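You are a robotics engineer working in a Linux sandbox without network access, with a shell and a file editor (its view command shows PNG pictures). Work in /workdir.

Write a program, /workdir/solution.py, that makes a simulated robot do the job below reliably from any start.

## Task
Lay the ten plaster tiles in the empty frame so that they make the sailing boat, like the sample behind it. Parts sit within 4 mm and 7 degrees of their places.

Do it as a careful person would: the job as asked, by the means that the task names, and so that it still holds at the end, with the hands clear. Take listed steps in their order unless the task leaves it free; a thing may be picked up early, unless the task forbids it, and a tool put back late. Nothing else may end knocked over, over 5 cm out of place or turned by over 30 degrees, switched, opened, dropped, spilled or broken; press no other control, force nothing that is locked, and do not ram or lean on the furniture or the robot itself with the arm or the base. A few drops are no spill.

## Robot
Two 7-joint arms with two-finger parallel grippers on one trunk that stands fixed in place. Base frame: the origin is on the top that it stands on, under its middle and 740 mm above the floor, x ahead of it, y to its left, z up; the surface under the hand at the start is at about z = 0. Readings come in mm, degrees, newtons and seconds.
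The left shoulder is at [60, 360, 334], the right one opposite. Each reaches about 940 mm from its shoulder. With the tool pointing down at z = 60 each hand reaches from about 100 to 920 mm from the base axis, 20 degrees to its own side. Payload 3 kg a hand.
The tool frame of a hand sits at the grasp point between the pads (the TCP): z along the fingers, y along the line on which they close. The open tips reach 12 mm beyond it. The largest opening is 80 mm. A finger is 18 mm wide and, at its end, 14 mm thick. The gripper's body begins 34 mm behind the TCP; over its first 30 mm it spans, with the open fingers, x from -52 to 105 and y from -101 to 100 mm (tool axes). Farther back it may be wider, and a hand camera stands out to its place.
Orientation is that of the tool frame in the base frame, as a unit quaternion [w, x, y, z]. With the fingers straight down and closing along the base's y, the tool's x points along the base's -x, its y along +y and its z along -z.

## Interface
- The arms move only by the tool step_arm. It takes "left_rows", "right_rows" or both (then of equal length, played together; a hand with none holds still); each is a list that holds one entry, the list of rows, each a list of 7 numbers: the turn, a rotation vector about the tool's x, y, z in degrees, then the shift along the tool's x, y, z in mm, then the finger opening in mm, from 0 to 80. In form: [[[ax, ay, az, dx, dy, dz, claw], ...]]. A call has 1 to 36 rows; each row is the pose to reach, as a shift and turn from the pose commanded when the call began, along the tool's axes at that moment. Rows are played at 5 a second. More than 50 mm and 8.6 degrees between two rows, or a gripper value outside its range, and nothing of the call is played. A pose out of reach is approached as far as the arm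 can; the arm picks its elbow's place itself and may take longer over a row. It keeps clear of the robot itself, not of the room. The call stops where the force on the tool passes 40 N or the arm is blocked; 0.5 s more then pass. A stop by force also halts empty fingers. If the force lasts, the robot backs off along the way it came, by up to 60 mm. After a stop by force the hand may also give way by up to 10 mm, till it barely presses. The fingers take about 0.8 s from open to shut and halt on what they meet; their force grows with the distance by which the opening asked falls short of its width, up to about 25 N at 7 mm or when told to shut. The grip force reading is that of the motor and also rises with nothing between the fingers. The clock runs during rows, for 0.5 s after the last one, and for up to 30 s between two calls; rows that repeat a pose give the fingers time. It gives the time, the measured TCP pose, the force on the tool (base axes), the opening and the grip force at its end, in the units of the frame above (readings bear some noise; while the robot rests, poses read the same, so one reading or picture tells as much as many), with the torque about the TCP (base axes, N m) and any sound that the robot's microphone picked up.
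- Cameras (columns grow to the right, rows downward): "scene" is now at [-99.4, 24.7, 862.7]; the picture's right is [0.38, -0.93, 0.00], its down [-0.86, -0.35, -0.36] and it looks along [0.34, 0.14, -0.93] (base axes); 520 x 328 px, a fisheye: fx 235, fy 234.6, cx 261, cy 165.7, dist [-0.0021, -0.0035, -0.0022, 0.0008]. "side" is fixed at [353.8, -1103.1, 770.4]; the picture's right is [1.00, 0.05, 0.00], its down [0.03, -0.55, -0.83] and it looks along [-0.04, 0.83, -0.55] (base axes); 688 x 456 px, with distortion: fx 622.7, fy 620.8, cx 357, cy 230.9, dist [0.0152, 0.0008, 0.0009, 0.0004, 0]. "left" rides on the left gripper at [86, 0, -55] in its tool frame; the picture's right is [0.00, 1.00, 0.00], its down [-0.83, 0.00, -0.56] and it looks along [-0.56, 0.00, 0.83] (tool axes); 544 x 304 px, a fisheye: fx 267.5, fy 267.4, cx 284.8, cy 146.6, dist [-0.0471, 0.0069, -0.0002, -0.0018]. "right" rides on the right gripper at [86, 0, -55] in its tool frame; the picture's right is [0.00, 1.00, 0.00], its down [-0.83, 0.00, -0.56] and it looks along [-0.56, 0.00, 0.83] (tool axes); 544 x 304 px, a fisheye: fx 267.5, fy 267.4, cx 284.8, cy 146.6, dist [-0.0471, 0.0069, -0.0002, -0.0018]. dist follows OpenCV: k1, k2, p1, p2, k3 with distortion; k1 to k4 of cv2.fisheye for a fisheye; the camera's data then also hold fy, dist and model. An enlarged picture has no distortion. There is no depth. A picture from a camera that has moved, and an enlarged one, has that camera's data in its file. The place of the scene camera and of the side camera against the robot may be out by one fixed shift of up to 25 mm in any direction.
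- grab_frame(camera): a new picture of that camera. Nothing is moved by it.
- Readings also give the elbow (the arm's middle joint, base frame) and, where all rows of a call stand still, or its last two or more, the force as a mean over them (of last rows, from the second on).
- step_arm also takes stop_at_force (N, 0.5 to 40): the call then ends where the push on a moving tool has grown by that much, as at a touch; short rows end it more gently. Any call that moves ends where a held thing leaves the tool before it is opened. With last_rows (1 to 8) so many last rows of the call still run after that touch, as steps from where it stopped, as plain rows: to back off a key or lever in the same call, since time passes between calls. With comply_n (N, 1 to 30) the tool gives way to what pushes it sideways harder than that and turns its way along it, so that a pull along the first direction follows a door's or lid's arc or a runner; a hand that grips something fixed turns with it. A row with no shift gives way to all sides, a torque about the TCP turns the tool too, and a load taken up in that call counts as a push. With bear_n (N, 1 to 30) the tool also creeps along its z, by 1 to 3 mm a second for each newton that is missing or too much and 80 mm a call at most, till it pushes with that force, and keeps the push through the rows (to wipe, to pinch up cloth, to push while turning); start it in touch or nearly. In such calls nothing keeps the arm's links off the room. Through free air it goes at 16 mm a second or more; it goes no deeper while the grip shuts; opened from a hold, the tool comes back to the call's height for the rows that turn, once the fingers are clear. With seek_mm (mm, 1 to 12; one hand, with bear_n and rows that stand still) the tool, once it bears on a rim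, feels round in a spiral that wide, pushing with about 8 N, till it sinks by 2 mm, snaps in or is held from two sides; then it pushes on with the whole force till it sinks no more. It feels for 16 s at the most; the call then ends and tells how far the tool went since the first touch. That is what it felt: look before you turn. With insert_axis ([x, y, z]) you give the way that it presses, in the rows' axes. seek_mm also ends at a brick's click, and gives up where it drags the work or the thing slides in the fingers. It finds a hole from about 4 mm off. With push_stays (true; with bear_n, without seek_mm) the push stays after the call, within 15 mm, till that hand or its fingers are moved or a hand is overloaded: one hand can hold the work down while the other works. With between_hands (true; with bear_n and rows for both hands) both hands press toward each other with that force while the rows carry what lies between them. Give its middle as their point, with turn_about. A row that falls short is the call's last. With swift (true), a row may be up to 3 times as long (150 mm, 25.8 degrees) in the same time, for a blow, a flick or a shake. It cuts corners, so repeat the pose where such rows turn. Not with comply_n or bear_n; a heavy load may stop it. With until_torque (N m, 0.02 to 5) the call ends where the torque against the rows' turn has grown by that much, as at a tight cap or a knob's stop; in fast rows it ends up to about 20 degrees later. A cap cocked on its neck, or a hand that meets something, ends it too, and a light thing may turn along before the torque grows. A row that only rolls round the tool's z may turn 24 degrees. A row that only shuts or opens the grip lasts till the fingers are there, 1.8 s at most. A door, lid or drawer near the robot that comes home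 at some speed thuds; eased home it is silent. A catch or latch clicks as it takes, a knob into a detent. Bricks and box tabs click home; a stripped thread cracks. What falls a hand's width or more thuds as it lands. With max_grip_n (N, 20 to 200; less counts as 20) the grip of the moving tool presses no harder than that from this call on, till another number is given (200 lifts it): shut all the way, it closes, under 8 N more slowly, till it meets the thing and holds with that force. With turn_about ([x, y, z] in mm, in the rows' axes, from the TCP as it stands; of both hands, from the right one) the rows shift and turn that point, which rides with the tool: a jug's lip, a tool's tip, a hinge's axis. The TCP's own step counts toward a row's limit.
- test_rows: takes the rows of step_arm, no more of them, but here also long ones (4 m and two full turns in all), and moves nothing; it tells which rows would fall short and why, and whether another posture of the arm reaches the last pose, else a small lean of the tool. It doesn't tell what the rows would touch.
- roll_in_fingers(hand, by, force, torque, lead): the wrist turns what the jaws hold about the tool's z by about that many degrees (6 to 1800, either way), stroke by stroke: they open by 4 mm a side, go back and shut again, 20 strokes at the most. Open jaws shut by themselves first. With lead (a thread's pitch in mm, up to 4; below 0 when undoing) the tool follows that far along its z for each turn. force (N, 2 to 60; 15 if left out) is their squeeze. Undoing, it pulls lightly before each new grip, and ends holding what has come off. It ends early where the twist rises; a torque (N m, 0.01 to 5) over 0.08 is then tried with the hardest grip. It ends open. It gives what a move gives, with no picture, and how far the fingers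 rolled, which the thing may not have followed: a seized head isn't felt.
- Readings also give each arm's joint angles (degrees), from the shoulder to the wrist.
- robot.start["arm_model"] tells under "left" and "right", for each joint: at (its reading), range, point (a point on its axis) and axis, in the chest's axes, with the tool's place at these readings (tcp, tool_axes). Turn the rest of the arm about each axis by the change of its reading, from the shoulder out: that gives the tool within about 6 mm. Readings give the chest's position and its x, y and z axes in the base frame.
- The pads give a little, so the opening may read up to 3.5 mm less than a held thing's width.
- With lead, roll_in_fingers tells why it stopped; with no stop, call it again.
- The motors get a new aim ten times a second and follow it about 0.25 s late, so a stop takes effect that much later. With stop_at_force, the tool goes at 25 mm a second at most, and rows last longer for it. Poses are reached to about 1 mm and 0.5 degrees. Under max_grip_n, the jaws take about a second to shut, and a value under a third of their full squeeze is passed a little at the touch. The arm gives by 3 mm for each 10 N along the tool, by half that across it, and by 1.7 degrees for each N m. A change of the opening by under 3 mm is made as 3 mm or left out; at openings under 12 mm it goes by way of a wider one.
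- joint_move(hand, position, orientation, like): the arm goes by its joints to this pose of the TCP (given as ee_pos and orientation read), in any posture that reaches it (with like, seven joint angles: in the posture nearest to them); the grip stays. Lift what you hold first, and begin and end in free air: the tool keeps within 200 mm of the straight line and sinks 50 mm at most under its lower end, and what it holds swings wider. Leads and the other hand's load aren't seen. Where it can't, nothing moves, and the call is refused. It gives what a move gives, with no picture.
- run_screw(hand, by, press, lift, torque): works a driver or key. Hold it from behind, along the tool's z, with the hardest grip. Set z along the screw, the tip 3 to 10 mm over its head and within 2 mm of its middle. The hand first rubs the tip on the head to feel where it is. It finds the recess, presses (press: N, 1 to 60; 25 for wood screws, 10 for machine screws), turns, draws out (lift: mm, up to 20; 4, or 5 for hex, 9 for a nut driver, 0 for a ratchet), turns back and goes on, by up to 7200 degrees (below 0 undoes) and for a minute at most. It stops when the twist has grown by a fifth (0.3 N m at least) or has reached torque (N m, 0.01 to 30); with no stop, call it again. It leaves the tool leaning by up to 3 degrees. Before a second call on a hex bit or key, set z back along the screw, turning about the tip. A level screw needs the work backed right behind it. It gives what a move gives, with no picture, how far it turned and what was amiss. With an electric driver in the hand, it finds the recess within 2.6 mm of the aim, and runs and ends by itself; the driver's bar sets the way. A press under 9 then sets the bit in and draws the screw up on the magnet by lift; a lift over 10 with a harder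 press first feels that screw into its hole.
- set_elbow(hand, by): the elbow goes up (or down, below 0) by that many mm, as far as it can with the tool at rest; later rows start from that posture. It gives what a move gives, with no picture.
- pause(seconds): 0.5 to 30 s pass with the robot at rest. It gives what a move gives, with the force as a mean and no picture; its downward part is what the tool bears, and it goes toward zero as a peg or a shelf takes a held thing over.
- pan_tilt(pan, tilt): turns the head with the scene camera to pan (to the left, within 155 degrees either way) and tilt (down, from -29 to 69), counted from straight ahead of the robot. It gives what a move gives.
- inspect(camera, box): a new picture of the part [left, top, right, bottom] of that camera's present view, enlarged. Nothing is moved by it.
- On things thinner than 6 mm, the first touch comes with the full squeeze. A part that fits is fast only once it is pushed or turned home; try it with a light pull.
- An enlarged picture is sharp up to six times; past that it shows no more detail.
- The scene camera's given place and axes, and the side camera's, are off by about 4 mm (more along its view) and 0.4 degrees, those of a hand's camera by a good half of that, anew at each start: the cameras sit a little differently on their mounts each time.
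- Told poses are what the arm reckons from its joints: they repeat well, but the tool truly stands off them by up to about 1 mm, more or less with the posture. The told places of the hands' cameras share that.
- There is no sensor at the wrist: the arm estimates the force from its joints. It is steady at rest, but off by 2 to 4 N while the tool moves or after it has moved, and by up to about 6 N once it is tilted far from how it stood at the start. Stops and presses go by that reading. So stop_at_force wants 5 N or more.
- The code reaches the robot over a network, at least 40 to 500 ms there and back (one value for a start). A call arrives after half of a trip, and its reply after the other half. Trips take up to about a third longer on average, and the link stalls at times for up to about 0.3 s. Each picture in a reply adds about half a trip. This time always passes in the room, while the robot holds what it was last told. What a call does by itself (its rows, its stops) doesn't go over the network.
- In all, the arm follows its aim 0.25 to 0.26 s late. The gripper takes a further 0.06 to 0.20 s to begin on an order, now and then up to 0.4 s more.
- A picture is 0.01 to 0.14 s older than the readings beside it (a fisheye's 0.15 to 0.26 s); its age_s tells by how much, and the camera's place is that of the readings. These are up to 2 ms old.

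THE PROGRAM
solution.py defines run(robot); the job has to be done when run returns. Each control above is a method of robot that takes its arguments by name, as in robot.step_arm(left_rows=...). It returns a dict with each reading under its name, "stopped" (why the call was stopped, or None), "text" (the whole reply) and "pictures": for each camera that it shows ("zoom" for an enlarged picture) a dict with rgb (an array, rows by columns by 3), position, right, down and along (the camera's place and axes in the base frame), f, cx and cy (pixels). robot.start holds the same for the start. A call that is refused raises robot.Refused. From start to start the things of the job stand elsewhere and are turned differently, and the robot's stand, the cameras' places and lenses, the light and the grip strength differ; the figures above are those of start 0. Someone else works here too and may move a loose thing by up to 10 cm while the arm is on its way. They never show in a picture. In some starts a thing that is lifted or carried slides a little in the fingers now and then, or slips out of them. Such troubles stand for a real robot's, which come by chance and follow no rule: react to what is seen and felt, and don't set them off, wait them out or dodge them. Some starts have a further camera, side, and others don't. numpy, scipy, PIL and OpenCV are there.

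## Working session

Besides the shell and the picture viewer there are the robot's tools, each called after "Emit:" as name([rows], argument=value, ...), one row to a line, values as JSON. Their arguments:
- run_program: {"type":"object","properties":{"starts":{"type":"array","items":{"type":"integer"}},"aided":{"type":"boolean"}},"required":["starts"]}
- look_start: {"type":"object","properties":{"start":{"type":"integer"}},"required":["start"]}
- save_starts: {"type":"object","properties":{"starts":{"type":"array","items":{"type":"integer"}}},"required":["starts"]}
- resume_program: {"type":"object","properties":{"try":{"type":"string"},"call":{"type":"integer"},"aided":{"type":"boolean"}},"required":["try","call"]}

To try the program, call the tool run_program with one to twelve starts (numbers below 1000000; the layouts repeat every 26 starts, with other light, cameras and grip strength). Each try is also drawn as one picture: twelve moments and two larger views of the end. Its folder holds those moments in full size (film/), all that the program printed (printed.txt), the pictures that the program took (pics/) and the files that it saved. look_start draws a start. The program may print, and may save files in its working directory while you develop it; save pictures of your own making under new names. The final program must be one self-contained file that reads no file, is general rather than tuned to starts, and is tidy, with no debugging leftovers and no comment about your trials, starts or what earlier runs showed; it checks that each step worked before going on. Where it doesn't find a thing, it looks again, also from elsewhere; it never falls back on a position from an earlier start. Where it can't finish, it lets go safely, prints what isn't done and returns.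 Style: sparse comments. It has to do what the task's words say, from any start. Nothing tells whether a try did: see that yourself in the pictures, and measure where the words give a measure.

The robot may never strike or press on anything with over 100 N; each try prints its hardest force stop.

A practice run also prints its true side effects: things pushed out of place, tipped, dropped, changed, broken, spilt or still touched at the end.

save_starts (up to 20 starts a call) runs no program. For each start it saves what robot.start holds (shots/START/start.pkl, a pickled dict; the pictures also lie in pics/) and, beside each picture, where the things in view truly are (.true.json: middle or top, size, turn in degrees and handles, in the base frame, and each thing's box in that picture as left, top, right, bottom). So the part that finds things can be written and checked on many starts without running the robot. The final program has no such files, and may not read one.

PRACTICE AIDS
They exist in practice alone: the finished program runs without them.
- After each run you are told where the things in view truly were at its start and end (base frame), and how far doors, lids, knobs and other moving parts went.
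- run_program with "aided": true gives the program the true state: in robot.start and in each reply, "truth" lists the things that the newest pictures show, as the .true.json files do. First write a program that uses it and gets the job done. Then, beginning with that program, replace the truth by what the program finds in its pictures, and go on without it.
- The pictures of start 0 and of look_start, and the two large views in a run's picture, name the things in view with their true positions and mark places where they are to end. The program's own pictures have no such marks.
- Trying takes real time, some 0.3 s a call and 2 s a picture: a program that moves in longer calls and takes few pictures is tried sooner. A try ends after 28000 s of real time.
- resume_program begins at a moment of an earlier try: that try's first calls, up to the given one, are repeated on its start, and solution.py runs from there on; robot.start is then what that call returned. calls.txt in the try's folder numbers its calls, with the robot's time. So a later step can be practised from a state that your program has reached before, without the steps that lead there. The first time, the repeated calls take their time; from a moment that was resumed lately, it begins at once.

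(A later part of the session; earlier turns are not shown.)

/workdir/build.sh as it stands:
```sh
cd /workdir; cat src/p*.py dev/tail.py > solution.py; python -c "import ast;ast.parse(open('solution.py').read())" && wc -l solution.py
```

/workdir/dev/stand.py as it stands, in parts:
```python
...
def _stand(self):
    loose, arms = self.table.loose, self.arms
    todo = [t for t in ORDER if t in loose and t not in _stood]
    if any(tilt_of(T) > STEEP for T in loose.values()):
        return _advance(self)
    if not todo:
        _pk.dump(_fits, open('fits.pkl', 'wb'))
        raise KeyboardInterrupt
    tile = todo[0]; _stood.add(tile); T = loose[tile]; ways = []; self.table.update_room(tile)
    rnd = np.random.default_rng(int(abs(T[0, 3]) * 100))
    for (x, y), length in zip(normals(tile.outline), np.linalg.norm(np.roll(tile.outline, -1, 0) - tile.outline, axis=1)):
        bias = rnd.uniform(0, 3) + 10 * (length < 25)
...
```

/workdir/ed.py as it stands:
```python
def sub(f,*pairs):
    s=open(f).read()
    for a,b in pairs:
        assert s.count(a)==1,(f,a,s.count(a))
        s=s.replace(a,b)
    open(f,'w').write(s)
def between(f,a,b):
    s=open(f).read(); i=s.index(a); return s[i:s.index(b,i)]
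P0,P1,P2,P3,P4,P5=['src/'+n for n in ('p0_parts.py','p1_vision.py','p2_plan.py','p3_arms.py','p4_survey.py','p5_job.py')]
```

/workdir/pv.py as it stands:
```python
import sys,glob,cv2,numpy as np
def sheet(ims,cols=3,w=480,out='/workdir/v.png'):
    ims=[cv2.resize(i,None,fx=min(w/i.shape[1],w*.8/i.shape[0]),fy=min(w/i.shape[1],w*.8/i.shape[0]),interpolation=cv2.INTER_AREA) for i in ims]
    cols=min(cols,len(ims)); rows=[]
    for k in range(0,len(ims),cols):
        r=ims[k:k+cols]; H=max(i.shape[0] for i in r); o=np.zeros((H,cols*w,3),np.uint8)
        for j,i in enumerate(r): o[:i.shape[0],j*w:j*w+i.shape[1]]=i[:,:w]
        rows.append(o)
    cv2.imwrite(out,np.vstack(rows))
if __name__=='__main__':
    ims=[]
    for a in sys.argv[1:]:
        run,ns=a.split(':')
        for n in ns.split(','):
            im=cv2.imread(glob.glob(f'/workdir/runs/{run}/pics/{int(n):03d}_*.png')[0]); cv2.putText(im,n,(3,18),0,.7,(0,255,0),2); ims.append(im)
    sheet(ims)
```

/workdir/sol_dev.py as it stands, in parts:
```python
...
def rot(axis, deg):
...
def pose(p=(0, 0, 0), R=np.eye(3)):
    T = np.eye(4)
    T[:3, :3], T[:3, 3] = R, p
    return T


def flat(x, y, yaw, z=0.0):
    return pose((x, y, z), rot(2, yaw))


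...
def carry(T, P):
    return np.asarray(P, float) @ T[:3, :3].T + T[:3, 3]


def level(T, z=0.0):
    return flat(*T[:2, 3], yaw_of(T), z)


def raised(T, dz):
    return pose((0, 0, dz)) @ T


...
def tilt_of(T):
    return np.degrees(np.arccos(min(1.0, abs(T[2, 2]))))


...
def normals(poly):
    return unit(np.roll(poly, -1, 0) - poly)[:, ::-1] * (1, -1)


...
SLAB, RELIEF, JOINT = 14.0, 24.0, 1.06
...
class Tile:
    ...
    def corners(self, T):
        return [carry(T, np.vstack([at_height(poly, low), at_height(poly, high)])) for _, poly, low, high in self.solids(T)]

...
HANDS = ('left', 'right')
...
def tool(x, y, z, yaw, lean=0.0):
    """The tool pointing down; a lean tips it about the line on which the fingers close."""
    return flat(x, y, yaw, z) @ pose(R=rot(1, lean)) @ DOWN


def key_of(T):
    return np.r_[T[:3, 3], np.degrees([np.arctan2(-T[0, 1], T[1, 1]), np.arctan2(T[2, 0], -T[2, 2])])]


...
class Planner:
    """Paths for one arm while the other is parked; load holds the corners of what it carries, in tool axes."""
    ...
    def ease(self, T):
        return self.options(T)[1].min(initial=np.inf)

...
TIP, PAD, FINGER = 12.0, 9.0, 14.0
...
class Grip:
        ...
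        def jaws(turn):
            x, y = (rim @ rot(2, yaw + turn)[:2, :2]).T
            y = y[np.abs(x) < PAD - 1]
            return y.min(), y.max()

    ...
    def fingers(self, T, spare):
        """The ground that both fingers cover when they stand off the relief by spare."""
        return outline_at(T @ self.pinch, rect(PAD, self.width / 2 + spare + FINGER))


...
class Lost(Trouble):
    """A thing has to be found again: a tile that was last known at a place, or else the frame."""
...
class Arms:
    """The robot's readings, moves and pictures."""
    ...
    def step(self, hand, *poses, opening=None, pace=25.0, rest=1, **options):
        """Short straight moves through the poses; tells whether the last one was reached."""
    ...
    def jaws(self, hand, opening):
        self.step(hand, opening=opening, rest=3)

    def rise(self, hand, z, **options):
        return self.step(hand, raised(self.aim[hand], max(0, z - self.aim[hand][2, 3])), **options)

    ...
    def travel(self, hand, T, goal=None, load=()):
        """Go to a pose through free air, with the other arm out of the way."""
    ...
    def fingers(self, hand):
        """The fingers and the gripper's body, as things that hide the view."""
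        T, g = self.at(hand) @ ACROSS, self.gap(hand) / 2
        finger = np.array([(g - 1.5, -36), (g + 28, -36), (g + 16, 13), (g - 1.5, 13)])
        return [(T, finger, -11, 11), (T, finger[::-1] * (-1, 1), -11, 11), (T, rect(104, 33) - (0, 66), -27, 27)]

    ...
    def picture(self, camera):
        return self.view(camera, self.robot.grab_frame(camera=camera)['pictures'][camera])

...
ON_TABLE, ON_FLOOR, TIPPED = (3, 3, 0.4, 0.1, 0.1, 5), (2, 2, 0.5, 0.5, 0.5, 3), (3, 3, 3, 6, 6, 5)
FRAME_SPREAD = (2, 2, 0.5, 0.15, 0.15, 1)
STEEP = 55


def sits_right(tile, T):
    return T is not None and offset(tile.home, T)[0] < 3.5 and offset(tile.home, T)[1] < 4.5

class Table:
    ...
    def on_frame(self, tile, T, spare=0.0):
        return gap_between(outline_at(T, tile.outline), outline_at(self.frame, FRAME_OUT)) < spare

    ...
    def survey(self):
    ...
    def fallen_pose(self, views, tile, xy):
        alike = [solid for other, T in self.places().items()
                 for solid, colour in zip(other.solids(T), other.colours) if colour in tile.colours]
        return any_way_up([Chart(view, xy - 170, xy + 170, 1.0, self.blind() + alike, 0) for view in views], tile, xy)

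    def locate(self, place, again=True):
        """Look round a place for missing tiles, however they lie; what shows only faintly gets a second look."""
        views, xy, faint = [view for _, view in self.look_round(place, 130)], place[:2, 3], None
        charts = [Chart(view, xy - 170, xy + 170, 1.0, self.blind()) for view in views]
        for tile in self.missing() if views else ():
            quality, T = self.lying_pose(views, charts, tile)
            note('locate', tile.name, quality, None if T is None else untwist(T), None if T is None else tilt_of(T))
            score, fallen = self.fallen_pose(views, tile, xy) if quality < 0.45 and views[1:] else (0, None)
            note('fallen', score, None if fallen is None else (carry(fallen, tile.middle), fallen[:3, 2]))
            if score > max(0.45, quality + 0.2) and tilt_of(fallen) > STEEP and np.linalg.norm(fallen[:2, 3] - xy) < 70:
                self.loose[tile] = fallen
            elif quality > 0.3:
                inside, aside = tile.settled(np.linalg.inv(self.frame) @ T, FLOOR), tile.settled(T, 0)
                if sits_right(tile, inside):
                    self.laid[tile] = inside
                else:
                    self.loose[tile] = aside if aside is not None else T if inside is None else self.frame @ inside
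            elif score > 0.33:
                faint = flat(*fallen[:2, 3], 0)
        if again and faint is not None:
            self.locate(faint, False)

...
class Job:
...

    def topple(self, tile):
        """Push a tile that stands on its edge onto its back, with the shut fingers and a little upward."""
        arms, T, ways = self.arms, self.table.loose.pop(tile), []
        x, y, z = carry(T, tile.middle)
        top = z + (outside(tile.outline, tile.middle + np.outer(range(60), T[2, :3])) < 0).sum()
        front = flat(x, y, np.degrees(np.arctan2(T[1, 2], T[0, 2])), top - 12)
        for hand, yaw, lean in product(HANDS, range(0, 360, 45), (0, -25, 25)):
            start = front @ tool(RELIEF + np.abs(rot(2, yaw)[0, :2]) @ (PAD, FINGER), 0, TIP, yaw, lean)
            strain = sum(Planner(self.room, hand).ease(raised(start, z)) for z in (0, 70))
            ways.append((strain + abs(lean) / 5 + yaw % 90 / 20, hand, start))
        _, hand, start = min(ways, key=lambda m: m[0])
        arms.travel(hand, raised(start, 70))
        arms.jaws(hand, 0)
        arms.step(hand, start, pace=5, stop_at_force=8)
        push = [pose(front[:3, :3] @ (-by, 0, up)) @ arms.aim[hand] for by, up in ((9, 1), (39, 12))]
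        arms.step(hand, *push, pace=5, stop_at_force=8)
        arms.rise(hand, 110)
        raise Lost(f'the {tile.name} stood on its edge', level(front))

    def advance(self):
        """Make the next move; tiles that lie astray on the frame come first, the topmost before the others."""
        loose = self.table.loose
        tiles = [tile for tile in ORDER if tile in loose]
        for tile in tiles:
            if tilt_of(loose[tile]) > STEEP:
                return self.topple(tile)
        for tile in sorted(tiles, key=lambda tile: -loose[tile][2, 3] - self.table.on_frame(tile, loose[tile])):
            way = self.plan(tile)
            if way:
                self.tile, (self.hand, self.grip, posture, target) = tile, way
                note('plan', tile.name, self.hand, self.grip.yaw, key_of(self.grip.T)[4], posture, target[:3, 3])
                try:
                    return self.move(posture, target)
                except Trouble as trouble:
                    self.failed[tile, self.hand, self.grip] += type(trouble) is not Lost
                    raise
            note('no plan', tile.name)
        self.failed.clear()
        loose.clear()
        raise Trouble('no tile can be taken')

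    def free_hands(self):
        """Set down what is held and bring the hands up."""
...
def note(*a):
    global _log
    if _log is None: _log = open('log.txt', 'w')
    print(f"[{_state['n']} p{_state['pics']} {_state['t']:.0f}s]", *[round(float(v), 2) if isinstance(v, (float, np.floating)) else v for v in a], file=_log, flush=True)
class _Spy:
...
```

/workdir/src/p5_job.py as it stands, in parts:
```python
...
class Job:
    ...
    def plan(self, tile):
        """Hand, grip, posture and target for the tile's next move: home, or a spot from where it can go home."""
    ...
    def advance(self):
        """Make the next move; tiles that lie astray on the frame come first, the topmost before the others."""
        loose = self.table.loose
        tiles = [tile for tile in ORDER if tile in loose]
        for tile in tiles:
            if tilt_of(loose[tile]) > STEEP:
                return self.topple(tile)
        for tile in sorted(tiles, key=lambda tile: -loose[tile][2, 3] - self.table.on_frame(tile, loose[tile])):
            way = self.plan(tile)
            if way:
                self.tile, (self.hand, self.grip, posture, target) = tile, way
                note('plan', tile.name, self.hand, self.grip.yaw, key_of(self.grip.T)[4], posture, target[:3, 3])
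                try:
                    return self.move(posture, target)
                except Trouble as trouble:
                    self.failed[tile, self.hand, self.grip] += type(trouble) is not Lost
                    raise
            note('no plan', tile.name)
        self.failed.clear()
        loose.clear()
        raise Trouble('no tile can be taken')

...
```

```bash
cd /workdir && cat > e9.py <<'EOF'
from ed import *
sub(P4,("FRAME_SPREAD = (2, 2, 0.5, 0.15, 0.15, 1)\nSTEEP = 55\n",'''FRAME_SPREAD = (2, 2, 0.5, 0.15, 0.15, 1)


def overturned(T):
    return T[2, 2] < 0.57
'''),
('''            score, fallen = self.fallen_pose(views, tile, xy) if quality < 0.45 and views[1:] else (0, None)
            note('fallen', score, None if fallen is None else (carry(fallen, tile.middle), fallen[:3, 2]))
            if score > max(0.45, quality + 0.2) and tilt_of(fallen) > STEEP and np.linalg.norm(fallen[:2, 3] - xy) < 70:
''','''            score, fallen = self.fallen_pose(views, tile, xy) if quality < 0.45 and views[1:] else (0, place)
            note('fallen', score, carry(fallen, tile.middle), fallen[:3, 2])
            sure = score > 0.2 + max(quality, 0.25 + 0.2 * abs(fallen[2, 2])) and np.linalg.norm(fallen[:2, 3] - xy) < 70
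            if sure and overturned(fallen):
'''))
sub(P5,(between(P5,"    def topple(","    def advance("),'''    def roll(self, tile):
        """Roll a tile that stands on its edge or lies on its face over its far edge, with the shut fingers."""
        arms, T, ways = self.arms, self.table.loose.pop(tile), []
        longest = np.linalg.norm(np.roll(tile.outline, -1, 0) - tile.outline, axis=1).argmax()
        x, y = T[:2, 2] if tilt_of(T) > 45 else -T[:2, :2] @ normals(tile.outline)[longest]
        front = flat(*carry(T, tile.middle)[:2], np.degrees(np.arctan2(y, x)), carry(T, (0, 0, SLAB))[2] + 2)
        P = np.vstack(tile.corners(np.linalg.inv(front) @ T))
        near, far = (RELIEF - SLAB / 2, -SLAB / 2) if tilt_of(T) > 45 else (P[:, 0].max(), P[:, 0].min())
        for hand, yaw, lean in product(HANDS, range(0, 360, 45), (0, -25, 25)):
            start = front @ tool(near + 7 + np.abs(rot(2, yaw)[0, :2]) @ (PAD, FINGER), 0, TIP, yaw, lean)
            strain = sum(Planner(self.room, hand).ease(raised(start, z)) for z in (0, 70))
            ways.append((strain + abs(lean) / 5 + yaw % 90 / 15 + yaw % 180 / 45, hand, start))
        _, hand, start = min(ways, key=lambda m: m[0])
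        note('roll', hand, key_of(np.linalg.inv(front) @ start), front[:3, 3])
        arms.travel(hand, raised(start, 70))
        arms.jaws(hand, 0)
        arms.step(hand, start, pace=5, stop_at_force=8)
        # The fingers follow the arc of the touched point, a little ahead of it so that they keep their hold.
        spoke = np.array([near - far, 0, -P[:, 2].min()])
        arc = (rot(1, np.arange(0, -71, -14)) @ spoke - spoke) * (1.4, 0, 1) + (-9, 0, 0.5)
        arms.step(hand, *[pose(front[:3, :3] @ by) @ arms.aim[hand] for by in arc], pace=5, stop_at_force=8)
        arms.rise(hand, 110)
        raise Lost(f'the {tile.name} did not lie face up', level(front))

'''),
('''            if tilt_of(loose[tile]) > STEEP:
                return self.topple(tile)
''','''            if overturned(loose[tile]):
                return self.roll(tile)
'''))
EOF
python e9.py && sh build.sh && cp solution.py sol_dev.py && sed -i 's/tilt_of(T) > STEEP/overturned(T)/' dev/stand.py && cat > dev/rolltest.py <<'EOF'


_step = Arms.step
def _slow(self, hand, *poses, **k):
    if len(poses) == 6:
        for T in poses:
            r = _step(self, hand, T, rest=0, **k); self.picture(hand)
        return r
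    return _step(self, hand, *poses, **k)
Arms.step = _slow
def run(robot):
    job = Job(_Spy(robot)); tb = job.table
    try:
        job.free_hands(); tb.survey()
        place = flat(371, -400, 0) if tb.frame[0, 3] < 280 else flat(363, 231, 0)
        for _ in range(5):
            tb.locate(place)
            bad = [t for t, T in tb.loose.items() if overturned(T)]
            if not bad: break
            try: job.roll(bad[0])
            except Lost as e: place = e.place
    except Exception: note(_tb.format_exc())
EOF
cat dev/rolltest.py >> solution.py
```

```text
1749 solution.py
```

Emit:
resume_program(try="032_start119", call=53, aided=true)

```text
start 119: the program ran to its end; ended at 358 s after 167 calls; force stops 0; side effects: none; picture: runs/033_start119/film.png
truly, at the start (base frame, mm): plaque frame middle [327.0, -81.0, 12.0], turned 54.0 degrees; sea tile middle [336.0, 231.0, 12.0], turned 87.0 degrees; sea tile middle [441.0, -282.0, 12.0], turned -123.0 degrees; wave tile middle [437.0, -375.0, 12.0], turned -80.0 degrees; wave tile middle [161.0, 262.0, 12.0], turned 139.0 degrees; hull tile middle [138.0, -224.0, 12.0], turned 57.0 degrees; sail tile middle [269.0, -286.0, 12.0], turned 30.0 degrees; sail tile middle [301.0, 132.0, 12.0], turned -137.0 degrees; sky tile middle [270.0, -386.0, 12.0], turned -98.0 degrees; sky tile middle [394.0, 247.0, 12.0], turned -92.0 degrees; sky tile middle [135.0, 87.0, 12.0], turned -11.0 degrees; sample plaque middle [569.0, 46.0, 93.0], turned -68.0 degrees; art brush middle [703.0, -525.0, 125.0], turned 5.0 degrees; art brush middle [695.0, -559.0, 126.0], turned -72.0 degrees; art brush middle [710.0, -536.0, 126.0], turned 8.0 degrees; art brush middle [705.0, -553.0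, 126.0], turned -41.0 degrees
truly, at the end (base frame, mm): plaque frame middle [327.0, -81.0, 12.0], turned 54.0 degrees; sea tile middle [450.0, 244.0, 12.0], turned 128.0 degrees; sea tile middle [441.0, -282.0, 12.0], turned -123.0 degrees; wave tile middle [437.0, -375.0, 12.0], turned -80.0 degrees; wave tile middle [161.0, 262.0, 12.0], turned 139.0 degrees; hull tile middle [138.0, -224.0, 12.0], turned 57.0 degrees; sail tile middle [269.0, -286.0, 12.0], turned 30.0 degrees; sail tile middle [301.0, 132.0, 12.0], turned -137.0 degrees; sky tile middle [270.0, -386.0, 12.0], turned -98.0 degrees; sky tile middle [468.0, 278.0, 12.0], turned -48.0 degrees; sky tile middle [135.0, 87.0, 12.0], turned -11.0 degrees; sample plaque middle [569.0, 46.0, 93.0], turned -68.0 degrees; paint box middle [690.0, 350.0, 8.0], turned -86.0 degrees
```

Emit:
resume_program(try="032_start114", call=113, aided=true)

```text
start 114: the program ran to its end; ended at 414 s after 125 calls; force stops 0; side effects: none; picture: runs/034_start114/film.png
truly, at the start (base frame, mm): plaque frame middle [239.0, -75.0, 12.0], turned 180.0 degrees; sea tile middle [391.0, 294.0, 12.0], turned 63.0 degrees; sea tile middle [454.0, -304.0, 12.0], turned 68.0 degrees; wave tile middle [371.0, -414.0, 12.0], turned -94.0 degrees; wave tile middle [244.0, 272.0, 12.0], turned -176.0 degrees; hull tile middle [168.0, -258.0, 12.0], turned 98.0 degrees; sail tile middle [271.0, -224.0, 12.0], turned 70.0 degrees; sail tile middle [435.0, 12.0, 12.0], turned -104.0 degrees; sky tile middle [241.0, -403.0, 12.0], turned -37.0 degrees; sky tile middle [514.0, 135.0, 12.0], turned -100.0 degrees; sky tile middle [302.0, 120.0, 12.0], turned -13.0 degrees; art brush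 middle [703.0, -525.0, 125.0], turned 5.0 degrees; sample plaque middle [588.0, -127.0, 93.0], turned -100.0 degrees; art brush middle [710.0, -535.0, 126.0], turned 8.0 degrees; art brush middle [705.0, -552.0, 126.0], turned -41.0 degrees; tall glass middle [688.0, -539.0, 75.0], turned -90.0 degrees
truly, at the end (base frame, mm): plaque frame middle [239.0, -75.0, 12.0], turned 180.0 degrees; sea tile middle [336.0, 322.0, 12.0], turned 61.0 degrees; sea tile middle [454.0, -304.0, 12.0], turned 68.0 degrees; wave tile middle [314.0, -384.0, 12.0], turned 74.0 degrees; wave tile middle [244.0, 272.0, 12.0], turned -176.0 degrees; hull tile middle [168.0, -258.0, 12.0], turned 98.0 degrees; sail tile middle [271.0, -224.0, 12.0], turned 70.0 degrees; sail tile middle [435.0, 12.0, 12.0], turned -104.0 degrees; sky tile middle [241.0, -403.0, 12.0], turned -37.0 degrees; sky tile middle [514.0, 135.0, 12.0], turned -100.0 degrees; sky tile middle [302.0, 120.0, 12.0], turned -13.0 degrees; sample plaque middle [588.0, -127.0, 93.0], turned -100.0 degrees; art brush middle [703.0, -525.0, 125.0], turned 5.0 degrees; tall glass middle [688.0, -539.0, 75.0], turned -90.0 degrees; art brush middle [695.0, -558.0, 126.0], turned -72.0 degrees; art brush middle [710.0, -535.0, 126.0], turned 8.0 degrees
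```

```bash
cd /workdir; for r in runs/03[34]_*; do echo $r; grep -v "found\|calib\|scene fr" $r/log.txt | cut -c1-150; done
```

```text
runs/033_start119
[46 p15 181s] locate orange-fish sea tile 0.27 [365.07 230.25   1.35  35.71 -28.42 -89.92] 40.83
[46 p15 181s] fallen 0.72 [364.4  232.23  10.81] [-1.    0.02  0.  ]
[46 p15 181s] roll right [33.  0. 12. -0.  0.] [364.4  232.23  14.22]
[73 p24 221s] locate orange-fish sea tile 0.31 [392.18 227.12  -0.64 -39.61 -47.29  87.72] 55.18
[73 p24 221s] fallen 0.79 [383.56 228.49  11.89] [-0.99 -0.12  0.06]
[73 p24 221s] roll right [33. -0. 12.  0.  0.] [383.56 228.49  15.78]
[99 p33 261s] locate orange-fish sea tile 0.21 [402.12 221.78   1.54 -24.48 -22.37 108.26] 28.31
[99 p33 261s] fallen 0.75 [401.95 228.87  11.2 ] [-0.96 -0.26 -0.05]
[99 p33 261s] roll right [33.  0. 12. -0.  0.] [401.95 228.87  14.29]
[125 p42 297s] locate orange-fish sea tile 0.21 [418.11 233.35  -1.61  41.71  12.65 -87.77] 39.23
[125 p42 297s] fallen 0.75 [421.14 233.65  11.21] [-0.92 -0.38 -0.07]
[125 p42 297s] roll right [33. -0. 12.  0.  0.] [421.14 233.65  14.1 ]
[151 p51 337s] locate orange-fish sea tile 0.27 [446.01 239.8    7.57 -32.43 -73.67  98.38] 69.08
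[151 p51 337s] fallen 0.76 [439.33 239.34  11.14] [-0.86 -0.5  -0.06]
[151 p51 337s] roll right [ 33.  -0.  12. 180.   0.] [439.33 239.34  14.12]
runs/034_start114
[49 p15 289s] locate shell wave tile 0.12 [ 369.8  -415.59    4.65   15.81   25.94  -87.58] 27.43
[49 p15 289s] fallen 0.91 [ 371.   -400.46   17.42] [ 0.05 -0.02 -1.  ]
[49 p15 289s] locate small-cloud sky tile 0.1 [ 448.52 -297.92    3.69    7.62   13.15   20.1 ] 15.12
[49 p15 289s] fallen 0.49 [ 237.57 -398.39   13.19] [0.14 0.15 0.98]
[59 p17 312s] locate small-cloud sky tile 0.65 [ 238.58 -398.26    0.22   -1.78   -2.11  -37.06] 2.71
[59 p17 312s] fallen 0 [ 237.25 -398.37    7.  ] [0. 0. 1.]
[59 p17 312s] roll right [29.98 -0.   12.    0.    0.  ] [ 371.   -400.46   12.42]
[92 p26 364s] locate shell wave tile 0.14 [ 326.88 -377.11   -4.43  -17.15   -4.94  158.63] 12.63
[92 p26 364s] fallen 0.75 [ 335.14 -392.46   14.13] [ 0.97 -0.26 -0.  ]
[92 p26 364s] roll right [33.  0. 12.  0.  0.] [ 335.14 -392.46   15.52]
[125 p35 413s] locate shell wave tile 0.72 [ 314.86 -388.35   -0.58   -4.13    1.98   73.19] 4.28
[125 p35 413s] fallen 0 [ 336.6  -392.15    7.  ] [0. 0. 1.]
```

```bash
cd /workdir && ls runs/033_start119/pics | grep png | sed -n '14,30p' | tr '\n' ' '; python - <<'EOF'
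import glob,cv2
from pv import sheet
F=sorted(glob.glob('/workdir/runs/033_start119/pics/*.png'))
k=[i for i,f in enumerate(F) if f.endswith('right.png') and i>12][:6]
ims=[cv2.resize(cv2.imread(F[i])[70:260,170:400],None,fx=2,fy=2,interpolation=cv2.INTER_CUBIC) for i in k]
sheet(ims,3,460)
EOF
```

```text
119_zoom.png 123_zoom.png 129_right.png 131_right.png 133_right.png 135_right.png 137_right.png 139_right.png 144_zoom.png 148_zoom.png 153_zoom.png 159_right.png 161_right.png 163_right.png 165_right.png 167_right.png 169_right.png 
```

View /workdir/v.png

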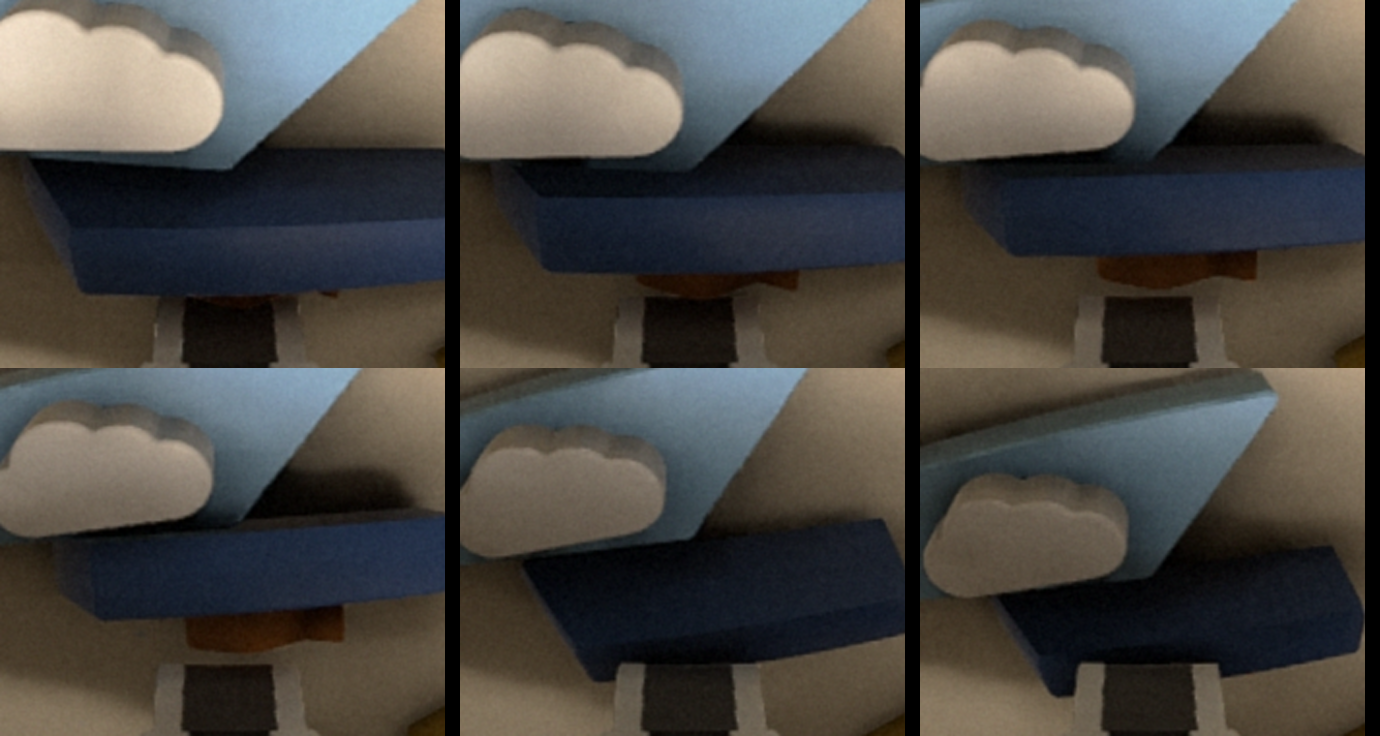

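```bash
cd /workdir && cat > e10.py <<'EOF'
from ed import *
sub(P5,(between(P5,"    def advance(","            way = self.plan(tile)"),'''    def urgency(self, tile):
        """Overturned tiles come first unless they won't roll, then those astray on the frame, from the top down."""
        T = self.table.loose[tile]
        return overturned(T) * (1 if self.failed[tile] < 3 else -1), T[2, 3] + self.table.on_frame(tile, T)

    def advance(self):
        loose = self.table.loose
        for tile in sorted((tile for tile in ORDER if tile in loose), key=self.urgency, reverse=True):
            if overturned(loose[tile]):
                self.failed[tile] += 1
                return self.roll(tile)
'''))
EOF
python e10.py && sh build.sh && python -c "print(sorted([(0,'a'),(0,'b'),(1,'c')],key=lambda m:m[0],reverse=True))" && sed -n '/def urgency/,/def free_hands/p' src/p5_job.py
```

```text
1752 solution.py
[(1, 'c'), (0, 'a'), (0, 'b')]
    def urgency(self, tile):
        """Overturned tiles come first unless they won't roll, then those astray on the frame, from the top down."""
        T = self.table.loose[tile]
        return overturned(T) * (1 if self.failed[tile] < 3 else -1), T[2, 3] + self.table.on_frame(tile, T)

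    def advance(self):
        loose = self.table.loose
        for tile in sorted((tile for tile in ORDER if tile in loose), key=self.urgency, reverse=True):
            if overturned(loose[tile]):
                self.failed[tile] += 1
                return self.roll(tile)
            way = self.plan(tile)
            if way:
                self.tile, (self.hand, self.grip, posture, target) = tile, way
                note('plan', tile.name, self.hand, self.grip.yaw, key_of(self.grip.T)[4], posture, target[:3, 3])
                try:
                    return self.move(posture, target)
                except Trouble as trouble:
                    self.failed[tile, self.hand, self.grip] += type(trouble) is not Lost
                    raise
            note('no plan', tile.name)
        self.failed.clear()
        loose.clear()
        raise Trouble('no tile can be taken')

    def free_hands(self):
```

Emit:
run_program(starts=[114,112,121,123,124,125,127,128,130])

```text
start 114: the program ran to its end; ended at 517 s after 393 calls; force stops 0; side effects: none; picture: runs/035_start114/film.png
truly, at the start (base frame, mm): plaque frame middle [239.0, -75.0, 12.0], turned 180.0 degrees; sea tile middle [391.0, 294.0, 12.0], turned 63.0 degrees; sea tile middle [454.0, -304.0, 12.0], turned 68.0 degrees; wave tile middle [371.0, -414.0, 12.0], turned -94.0 degrees; wave tile middle [244.0, 272.0, 12.0], turned -176.0 degrees; hull tile middle [168.0, -258.0, 12.0], turned 98.0 degrees; sail tile middle [271.0, -224.0, 12.0], turned 70.0 degrees; sail tile middle [435.0, 12.0, 12.0], turned -104.0 degrees; sky tile middle [241.0, -403.0, 12.0], turned -37.0 degrees; sky tile middle [514.0, 135.0, 12.0], turned -100.0 degrees; sky tile middle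 [302.0, 120.0, 12.0], turned -13.0 degrees; art brush middle [703.0, -525.0, 125.0], turned 5.0 degrees; sample plaque middle [588.0, -127.0, 93.0], turned -100.0 degrees; art brush middle [710.0, -535.0, 126.0], turned 8.0 degrees; art brush middle [705.0, -552.0, 126.0], turned -41.0 degrees; tall glass middle [688.0, -539.0, 75.0], turned -90.0 degrees
truly, at the end (base frame, mm): plaque frame middle [239.0, -75.0, 12.0], turned 180.0 degrees; sea tile middle [281.0, -25.0, 26.0], turned 180.0 degrees; sea tile middle [204.0, -26.0, 26.0], turned 179.0 degrees; wave tile middle [300.0, -50.0, 26.0], turned 180.0 degrees; wave tile middle [178.0, -54.0, 26.0], turned 180.0 degrees; hull tile middle [238.0, -53.0, 26.0], turned 179.0 degrees; sail tile middle [261.0, -100.0, 26.0], turned 179.0 degrees; sail tile middle [206.0, -100.0, 26.0], turned 180.0 degrees; sky tile middle [295.0, -85.0, 26.0], turned 180.0 degrees; sky tile middle [279.0, -121.0, 26.0], turned 180.0 degrees; sky tile middle [191.0, -103.0, 26.0], turned 180.0 degrees
All ten tiles are laid.

start 112: the program ran to its end; ended at 783 s after 438 calls; force stops 0; side effects: none; picture: runs/035_start112/film.png
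truly, at the start (base frame, mm): plaque frame middle [292.0, 78.0, 12.0], turned -16.0 degrees; sea tile middle [331.0, 388.0, 12.0], turned 92.0 degrees; sea tile middle [461.0, -98.0, 12.0], turned -81.0 degrees; wave tile middle [370.0, -211.0, 12.0], turned 124.0 degrees; wave tile middle [264.0, 463.0, 12.0], turned -145.0 degrees; hull tile middle [216.0, -166.0, 12.0], turned 80.0 degrees; sail tile middle [344.0, -85.0, 12.0], turned 57.0 degrees; sail tile middle [386.0, 295.0, 12.0], turned -92.0 degrees; sky tile middle [155.0, -262.0, 12.0], turned -2.0 degrees; sky tile middle [403.0, 432.0, 12.0], turned -86.0 degrees; sky tile middle [222.0, 273.0, 12.0], turned 4.0 degrees; art brush middle [703.0, -375.0, 125.0], turned 5.0 degrees; art brush middle [710.0, -386.0, 126.0], turned 8.0 degrees; sample plaque middle [598.0, 85.0, 93.0], turned -105.0 degrees; art brush middle [705.0, -403.0, 126.0], turned -41.0 degrees; art brush middle [695.0, -409.0, 126.0], turned -72.0 degrees
truly, at the end (base frame, mm): plaque frame middle [292.0, 79.0, 12.0], turned -16.0 degrees; sea tile middle [345.0, 115.0, 26.0], turned 164.0 degrees; sea tile middle [270.0, 135.0, 26.0], turned 164.0 degrees; wave tile middle [357.0, 85.0, 26.0], turned 164.0 degrees; wave tile middle [237.0, 115.0, 26.0], turned 164.0 degrees; hull tile middle [296.0, 100.0, 26.0], turned 164.0 degrees; sail tile middle [305.0, 50.0, 26.0], turned 165.0 degrees; sail tile middle [251.0, 64.0, 26.0], turned 164.0 degrees; sky tile middle [343.0, 54.0, 26.0], turned 164.0 degrees; sky tile middle [317.0, 25.0, 26.0], turned 164.0 degrees; sky tile middle [238.0, 63.0, 26.0], turned 164.0 degrees
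Setback: the large-cloud sky tile slipped out.
All ten tiles are laid.

start 121: the program ran to its end; ended at 476 s after 368 calls; force stops 0; side effects: none; picture: runs/035_start121/film.png
truly, at the start (base frame, mm): plaque frame middle [261.0, 68.0, 12.0], turned 100.0 degrees; sea tile middle [432.0, 409.0, 12.0], turned 74.0 degrees; sea tile middle [514.0, -105.0, 12.0], turned -62.0 degrees; wave tile middle [339.0, -243.0, 12.0], turned 124.0 degrees; wave tile middle [362.0, 408.0, 12.0], turned -87.0 degrees; hull tile middle [161.0, -120.0, 12.0], turned 64.0 degrees; sail tile middle [255.0, -183.0, 12.0], turned 100.0 degrees; sail tile middle [375.0, 247.0, 12.0], turned -167.0 degrees; sky tile middle [152.0, -244.0, 12.0], turned 95.0 degrees; sky tile middle [359.0, 497.0, 12.0], turned 0.0 degrees; sky tile middle [260.0, 273.0, 12.0], turned -15.0 degrees; sample plaque middle [579.0, 104.0, 93.0], turned -71.0 degrees; art brush middle [703.0, -375.0, 125.0], turned 5.0 degrees; art brush middle [710.0, -385.0, 126.0], turned 8.0 degrees; art brush middle [695.0, -408.0, 126.0], turned -72.0 degrees; art brush middle [705.0, -402.0, 126.0], turned -41.0 degrees
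truly, at the end (base frame, mm): plaque frame middle [261.0, 68.0, 12.0], turned 100.0 degrees; sea tile middle [205.0, 101.0, 26.0], turned -80.0 degrees; sea tile middle [220.0, 24.0, 26.0], turned -80.0 degrees; wave tile middle [225.0, 125.0, 26.0], turned -80.0 degrees; wave tile middle [251.0, 4.0, 26.0], turned -80.0 degrees; hull tile middle [240.0, 66.0, 26.0], turned -80.0 degrees; sail tile middle [281.0, 96.0, 26.0], turned -80.0 degrees; sail tile middle [291.0, 41.0, 26.0], turned -80.0 degrees; sky tile middle [262.0, 125.0, 26.0], turned -80.0 degrees; sky tile middle [299.0, 116.0, 26.0], turned -80.0 degrees; sky tile middle [298.0, 27.0, 26.0], turned -80.0 degrees
All ten tiles are laid.

start 123: the program ran to its end; ended at 609 s after 452 calls; force stops 0; side effects: none; picture: runs/035_start123/film.png
truly, at the start (base frame, mm): plaque frame middle [296.0, 176.0, 12.0], turned 158.0 degrees; sea tile middle [307.0, 481.0, 12.0], turned 89.0 degrees; sea tile middle [408.0, -7.0, 12.0], turned -117.0 degrees; wave tile middle [331.0, -126.0, 12.0], turned 126.0 degrees; wave tile middle [303.0, 575.0, 12.0], turned -138.0 degrees; hull tile middle [203.0, -37.0, 12.0], turned 72.0 degrees; sail tile middle [302.0, -1.0, 12.0], turned 124.0 degrees; sail tile middle [404.0, 392.0, 12.0], turned -143.0 degrees; sky tile middle [174.0, -146.0, 12.0], turned -1.0 degrees; sky tile middle [377.0, 570.0, 12.0], turned 73.0 degrees; sky tile middle [216.0, 407.0, 12.0], turned 39.0 degrees; sample plaque middle [591.0, 263.0, 93.0], turned -121.0 degrees; paint box middle [690.0, 600.0, 8.0], turned -86.0 degrees; art brush middle [703.0, -275.0, 125.0], turned 5.0 degrees; art brush middle [710.0, -286.0, 126.0], turned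 8.0 degrees; art brush middle [705.0, -303.0, 126.0], turned -41.0 degrees
truly, at the end (base frame, mm): plaque frame middle [296.0, 176.0, 12.0], turned 158.0 degrees; sea tile middle [353.0, 207.0, 26.0], turned 158.0 degrees; sea tile middle [280.0, 234.0, 26.0], turned 158.0 degrees; wave tile middle [362.0, 175.0, 26.0], turned 159.0 degrees; wave tile middle [246.0, 218.0, 26.0], turned 159.0 degrees; hull tile middle [303.0, 197.0, 26.0], turned 159.0 degrees; sail tile middle [307.0, 144.0, 26.0], turned 158.0 degrees; sail tile middle [255.0, 164.0, 26.0], turned 159.0 degrees; sky tile middle [343.0, 146.0, 26.0], turned 158.0 degrees; sky tile middle [317.0, 119.0, 26.0], turned 158.0 degrees; sky tile middle [241.0, 166.0, 26.0], turned 158.0 degrees
Setback: a tile does not sit right.
All ten tiles are laid.

start 124: the program ran to its end; ended at 778 s after 460 calls; force stops 0; side effects: none; picture: runs/035_start124/film.png
truly, at the start (base frame, mm): plaque frame middle [260.0, 115.0, 12.0], turned -103.0 degrees; sea tile middle [255.0, 470.0, 12.0], turned 105.0 degrees; sea tile middle [344.0, -114.0, 12.0], turned -70.0 degrees; wave tile middle [376.0, -253.0, 12.0], turned 157.0 degrees; wave tile middle [319.0, 366.0, 12.0], turned 144.0 degrees; hull tile middle [107.0, -47.0, 12.0], turned 92.0 degrees; sail tile middle [220.0, -119.0, 12.0], turned 72.0 degrees; sail tile middle [419.0, 277.0, 12.0], turned -144.0 degrees; sky tile middle [132.0, -237.0, 12.0], turned 10.0 degrees; sky tile middle [423.0, 425.0, 12.0], turned 84.0 degrees; sky tile middle [232.0, 310.0, 12.0], turned 107.0 degrees; art brush middle [653.0, -325.0, 125.0], turned 5.0 degrees; art brush middle [660.0, -336.0, 126.0], turned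 8.0 degrees; sample plaque middle [542.0, 87.0, 93.0], turned -65.0 degrees; art brush middle [655.0, -353.0, 126.0], turned -41.0 degrees; art brush middle [645.0, -359.0, 126.0], turned -72.0 degrees
truly, at the end (base frame, mm): plaque frame middle [260.0, 115.0, 12.0], turned -103.0 degrees; sea tile middle [221.0, 166.0, 26.0], turned -103.0 degrees; sea tile middle [205.0, 91.0, 26.0], turned -104.0 degrees; wave tile middle [251.0, 178.0, 26.0], turned -104.0 degrees; wave tile middle [226.0, 60.0, 26.0], turned -103.0 degrees; hull tile middle [238.0, 118.0, 26.0], turned -103.0 degrees; sail tile middle [287.0, 130.0, 26.0], turned -103.0 degrees; sail tile middle [277.0, 76.0, 26.0], turned -103.0 degrees; sky tile middle [283.0, 166.0, 26.0], turned -103.0 degrees; sky tile middle [312.0, 142.0, 26.0], turned -103.0 degrees; sky tile middle [277.0, 61.0, 26.0], turned -103.0 degrees
Setback: the tile is not seen in the fingers.
All ten tiles are laid.

start 125: the program ran to its end; ended at 468 s after 366 calls; force stops 0; side effects: none; picture: runs/035_start125/film.png
truly, at the start (base frame, mm): plaque frame middle [310.0, -12.0, 12.0], turned -82.0 degrees; sea tile middle [284.0, 228.0, 12.0], turned 57.0 degrees; sea tile middle [419.0, -253.0, 12.0], turned -79.0 degrees; wave tile middle [367.0, -365.0, 12.0], turned 146.0 degrees; wave tile middle [168.0, 276.0, 12.0], turned -131.0 degrees; hull tile middle [128.0, -173.0, 12.0], turned 49.0 degrees; sail tile middle [256.0, -250.0, 12.0], turned 178.0 degrees; sail tile middle [463.0, 178.0, 12.0], turned 166.0 degrees; sky tile middle [283.0, -401.0, 12.0], turned -61.0 degrees; sky tile middle [390.0, 358.0, 12.0], turned 16.0 degrees; sky tile middle [147.0,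 159.0, 12.0], turned -19.0 degrees; sample plaque middle [585.0, -82.0, 93.0], turned -73.0 degrees; art brush middle [703.0, -475.0, 125.0], turned 5.0 degrees; art brush middle [695.0, -509.0, 126.0], turned -72.0 degrees; art brush middle [710.0, -486.0, 126.0], turned 8.0 degrees; art brush middle [705.0, -503.0, 126.0], turned -41.0 degrees
truly, at the end (base frame, mm): plaque frame middle [309.0, -12.0, 12.0], turned -82.0 degrees; sea tile middle [255.0, 23.0, 26.0], turned -83.0 degrees; sea tile middle [266.0, -53.0, 26.0], turned -83.0 degrees; wave tile middle [278.0, 46.0, 26.0], turned -82.0 degrees; wave tile middle [297.0, -76.0, 26.0], turned -82.0 degrees; hull tile middle [287.0, -15.0, 26.0], turned -83.0 degrees; sail tile middle [331.0, 14.0, 26.0], turned -82.0 degrees; sail tile middle [339.0, -42.0, 26.0], turned -82.0 degrees; sky tile middle [313.0, 45.0, 26.0], turned -82.0 degrees; sky tile middle [349.0, 34.0, 26.0], turned -82.0 degrees; sky tile middle [344.0, -55.0, 26.0], turned -82.0 degrees
All ten tiles are laid.

start 127: the program ran to its end; ended at 472 s after 346 calls; force stops 0; side effects: none; picture: runs/035_start127/film.png
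truly, at the start (base frame, mm): plaque frame middle [307.0, 7.0, 12.0], turned 3.0 degrees; sea tile middle [313.0, 301.0, 12.0], turned 74.0 degrees; sea tile middle [415.0, -270.0, 12.0], turned -125.0 degrees; wave tile middle [286.0, -394.0, 12.0], turned 115.0 degrees; wave tile middle [248.0, 297.0, 12.0], turned -116.0 degrees; hull tile middle [101.0, -142.0, 12.0], turned 77.0 degrees; sail tile middle [256.0, -213.0, 12.0], turned 80.0 degrees; sail tile middle [319.0, 188.0, 12.0], turned -168.0 degrees; sky tile middle [280.0, -318.0, 12.0], turned -46.0 degrees; sky tile middle [448.0, 289.0, 12.0], turned -98.0 degrees; sky tile middle [228.0, 204.0, 12.0], turned 15.0 degrees; sample plaque middle [586.0, -38.0, 93.0], turned -74.0 degrees; art brush middle [703.0, -475.0, 125.0], turned 5.0 degrees; art brush middle [695.0, -508.0, 126.0], turned -72.0 degrees; art brush middle [705.0, -502.0, 126.0], turned -41.0 degrees; paint box middle [690.0, 400.0, 8.0], turned -86.0 degrees
truly, at the end (base frame, mm): plaque frame middle [307.0, 7.0, 12.0], turned 3.0 degrees; sea tile middle [269.0, -45.0, 26.0], turned 2.0 degrees; sea tile middle [346.0, -40.0, 26.0], turned 3.0 degrees; wave tile middle [248.0, -20.0, 26.0], turned 2.0 degrees; wave tile middle [370.0, -11.0, 26.0], turned 4.0 degrees; hull tile middle [310.0, -16.0, 26.0], turned 2.0 degrees; sail tile middle [285.0, 29.0, 26.0], turned 3.0 degrees; sail tile middle [340.0, 33.0, 26.0], turned 3.0 degrees; sky tile middle [251.0, 14.0, 26.0], turned 3.0 degrees; sky tile middle [265.0, 50.0, 26.0], turned 3.0 degrees; sky tile middle [353.0, 38.0, 26.0], turned 3.0 degrees
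All ten tiles are laid.

start 128: the program ran to its end; ended at 465 s after 380 calls; force stops 0; side effects: none; picture: runs/035_start128/film.png
truly, at the start (base frame, mm): plaque frame middle [339.0, 22.0, 12.0], turned -88.0 degrees; sea tile middle [356.0, 322.0, 12.0], turned 32.0 degrees; sea tile middle [409.0, -186.0, 12.0], turned 172.0 degrees; wave tile middle [306.0, -296.0, 12.0], turned 152.0 degrees; wave tile middle [261.0, 372.0, 12.0], turned 99.0 degrees; hull tile middle [183.0, -129.0, 12.0], turned 80.0 degrees; sail tile middle [300.0, -151.0, 12.0], turned 69.0 degrees; sail tile middle [457.0, 182.0, 12.0], turned 134.0 degrees; sky tile middle [185.0, -272.0, 12.0], turned 122.0 degrees; sky tile middle [478.0, 282.0, 12.0], turned -89.0 degrees; sky tile middle [215.0, 244.0, 12.0], turned 19.0 degrees; sample plaque middle [580.0, -45.0, 93.0], turned -64.0 degrees; art brush middle [703.0, -425.0, 125.0], turned 5.0 degrees; art brush middle [710.0, -435.0, 126.0], turned 8.0 degrees; art brush middle [695.0, -458.0, 126.0], turned -72.0 degrees; art brush middle [705.0, -452.0, 126.0], turned -41.0 degrees
truly, at the end (base frame, mm): plaque frame middle [339.0, 22.0, 12.0], turned -88.0 degrees; sea tile middle [288.0, 62.0, 26.0], turned -88.0 degrees; sea tile middle [293.0, -15.0, 26.0], turned -89.0 degrees; wave tile middle [313.0, 82.0, 26.0], turned -87.0 degrees; wave tile middle [322.0, -39.0, 26.0], turned -88.0 degrees; hull tile middle [317.0, 21.0, 26.0], turned -89.0 degrees; sail tile middle [364.0, 46.0, 26.0], turned -88.0 degrees; sail tile middle [365.0, -11.0, 26.0], turned -88.0 degrees; sky tile middle [348.0, 78.0, 26.0], turned -89.0 degrees; sky tile middle [384.0, 64.0, 26.0],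 turned -88.0 degrees; sky tile middle [370.0, -23.0, 26.0], turned -88.0 degrees
Setback: the tile is not seen in the fingers.
All ten tiles are laid.

start 130: the program ran to its end; ended at 521 s after 353 calls; force stops 0; side effects: none; picture: runs/035_start130/film.png
truly, at the start (base frame, mm): plaque frame middle [257.0, -16.0, 12.0], turned -104.0 degrees; sea tile middle [339.0, 313.0, 12.0], turned 108.0 degrees; sea tile middle [449.0, -249.0, 12.0], turned -77.0 degrees; wave tile middle [374.0, -351.0, 12.0], turned -26.0 degrees; wave tile middle [88.0, 202.0, 12.0], turned -25.0 degrees; hull tile middle [239.0, -244.0, 12.0], turned 85.0 degrees; sail tile middle [341.0, -221.0, 12.0], turned 167.0 degrees; sail tile middle [396.0, 190.0, 12.0], turned -76.0 degrees; sky tile middle [250.0, -362.0, 12.0], turned -50.0 degrees; sky tile middle [496.0, 193.0, 12.0], turned -51.0 degrees; sky tile middle [261.0, 186.0, 12.0], turned -12.0 degrees; art brush middle [703.0, -475.0, 125.0], turned 5.0 degrees; art brush middle [710.0, -486.0, 126.0], turned 8.0 degrees; art brush middle [695.0, -509.0, 126.0], turned -72.0 degrees; art brush middle [705.0, -503.0, 126.0], turned -41.0 degrees; tall glass middle [688.0, -489.0, 75.0], turned -90.0 degrees
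truly, at the end (base frame, mm): plaque frame middle [257.0, -16.0, 12.0], turned -104.0 degrees; sea tile middle [218.0, 35.0, 26.0], turned -104.0 degrees; sea tile middle [202.0, -40.0, 26.0], turned -104.0 degrees; wave tile middle [247.0, 49.0, 26.0], turned -103.0 degrees; wave tile middle [223.0, -71.0, 26.0], turned -104.0 degrees; hull tile middle [236.0, -12.0, 26.0], turned -104.0 degrees; sail tile middle [287.0, 0.0, 26.0], turned -104.0 degrees; sail tile middle [275.0, -55.0, 26.0], turned -104.0 degrees; sky tile middle [280.0, 36.0, 26.0], turned -104.0 degrees; sky tile middle [311.0, 12.0, 26.0], turned -104.0 degrees; sky tile middle [275.0, -69.0, 26.0], turned -104.0 degrees
All ten tiles are laid.
```

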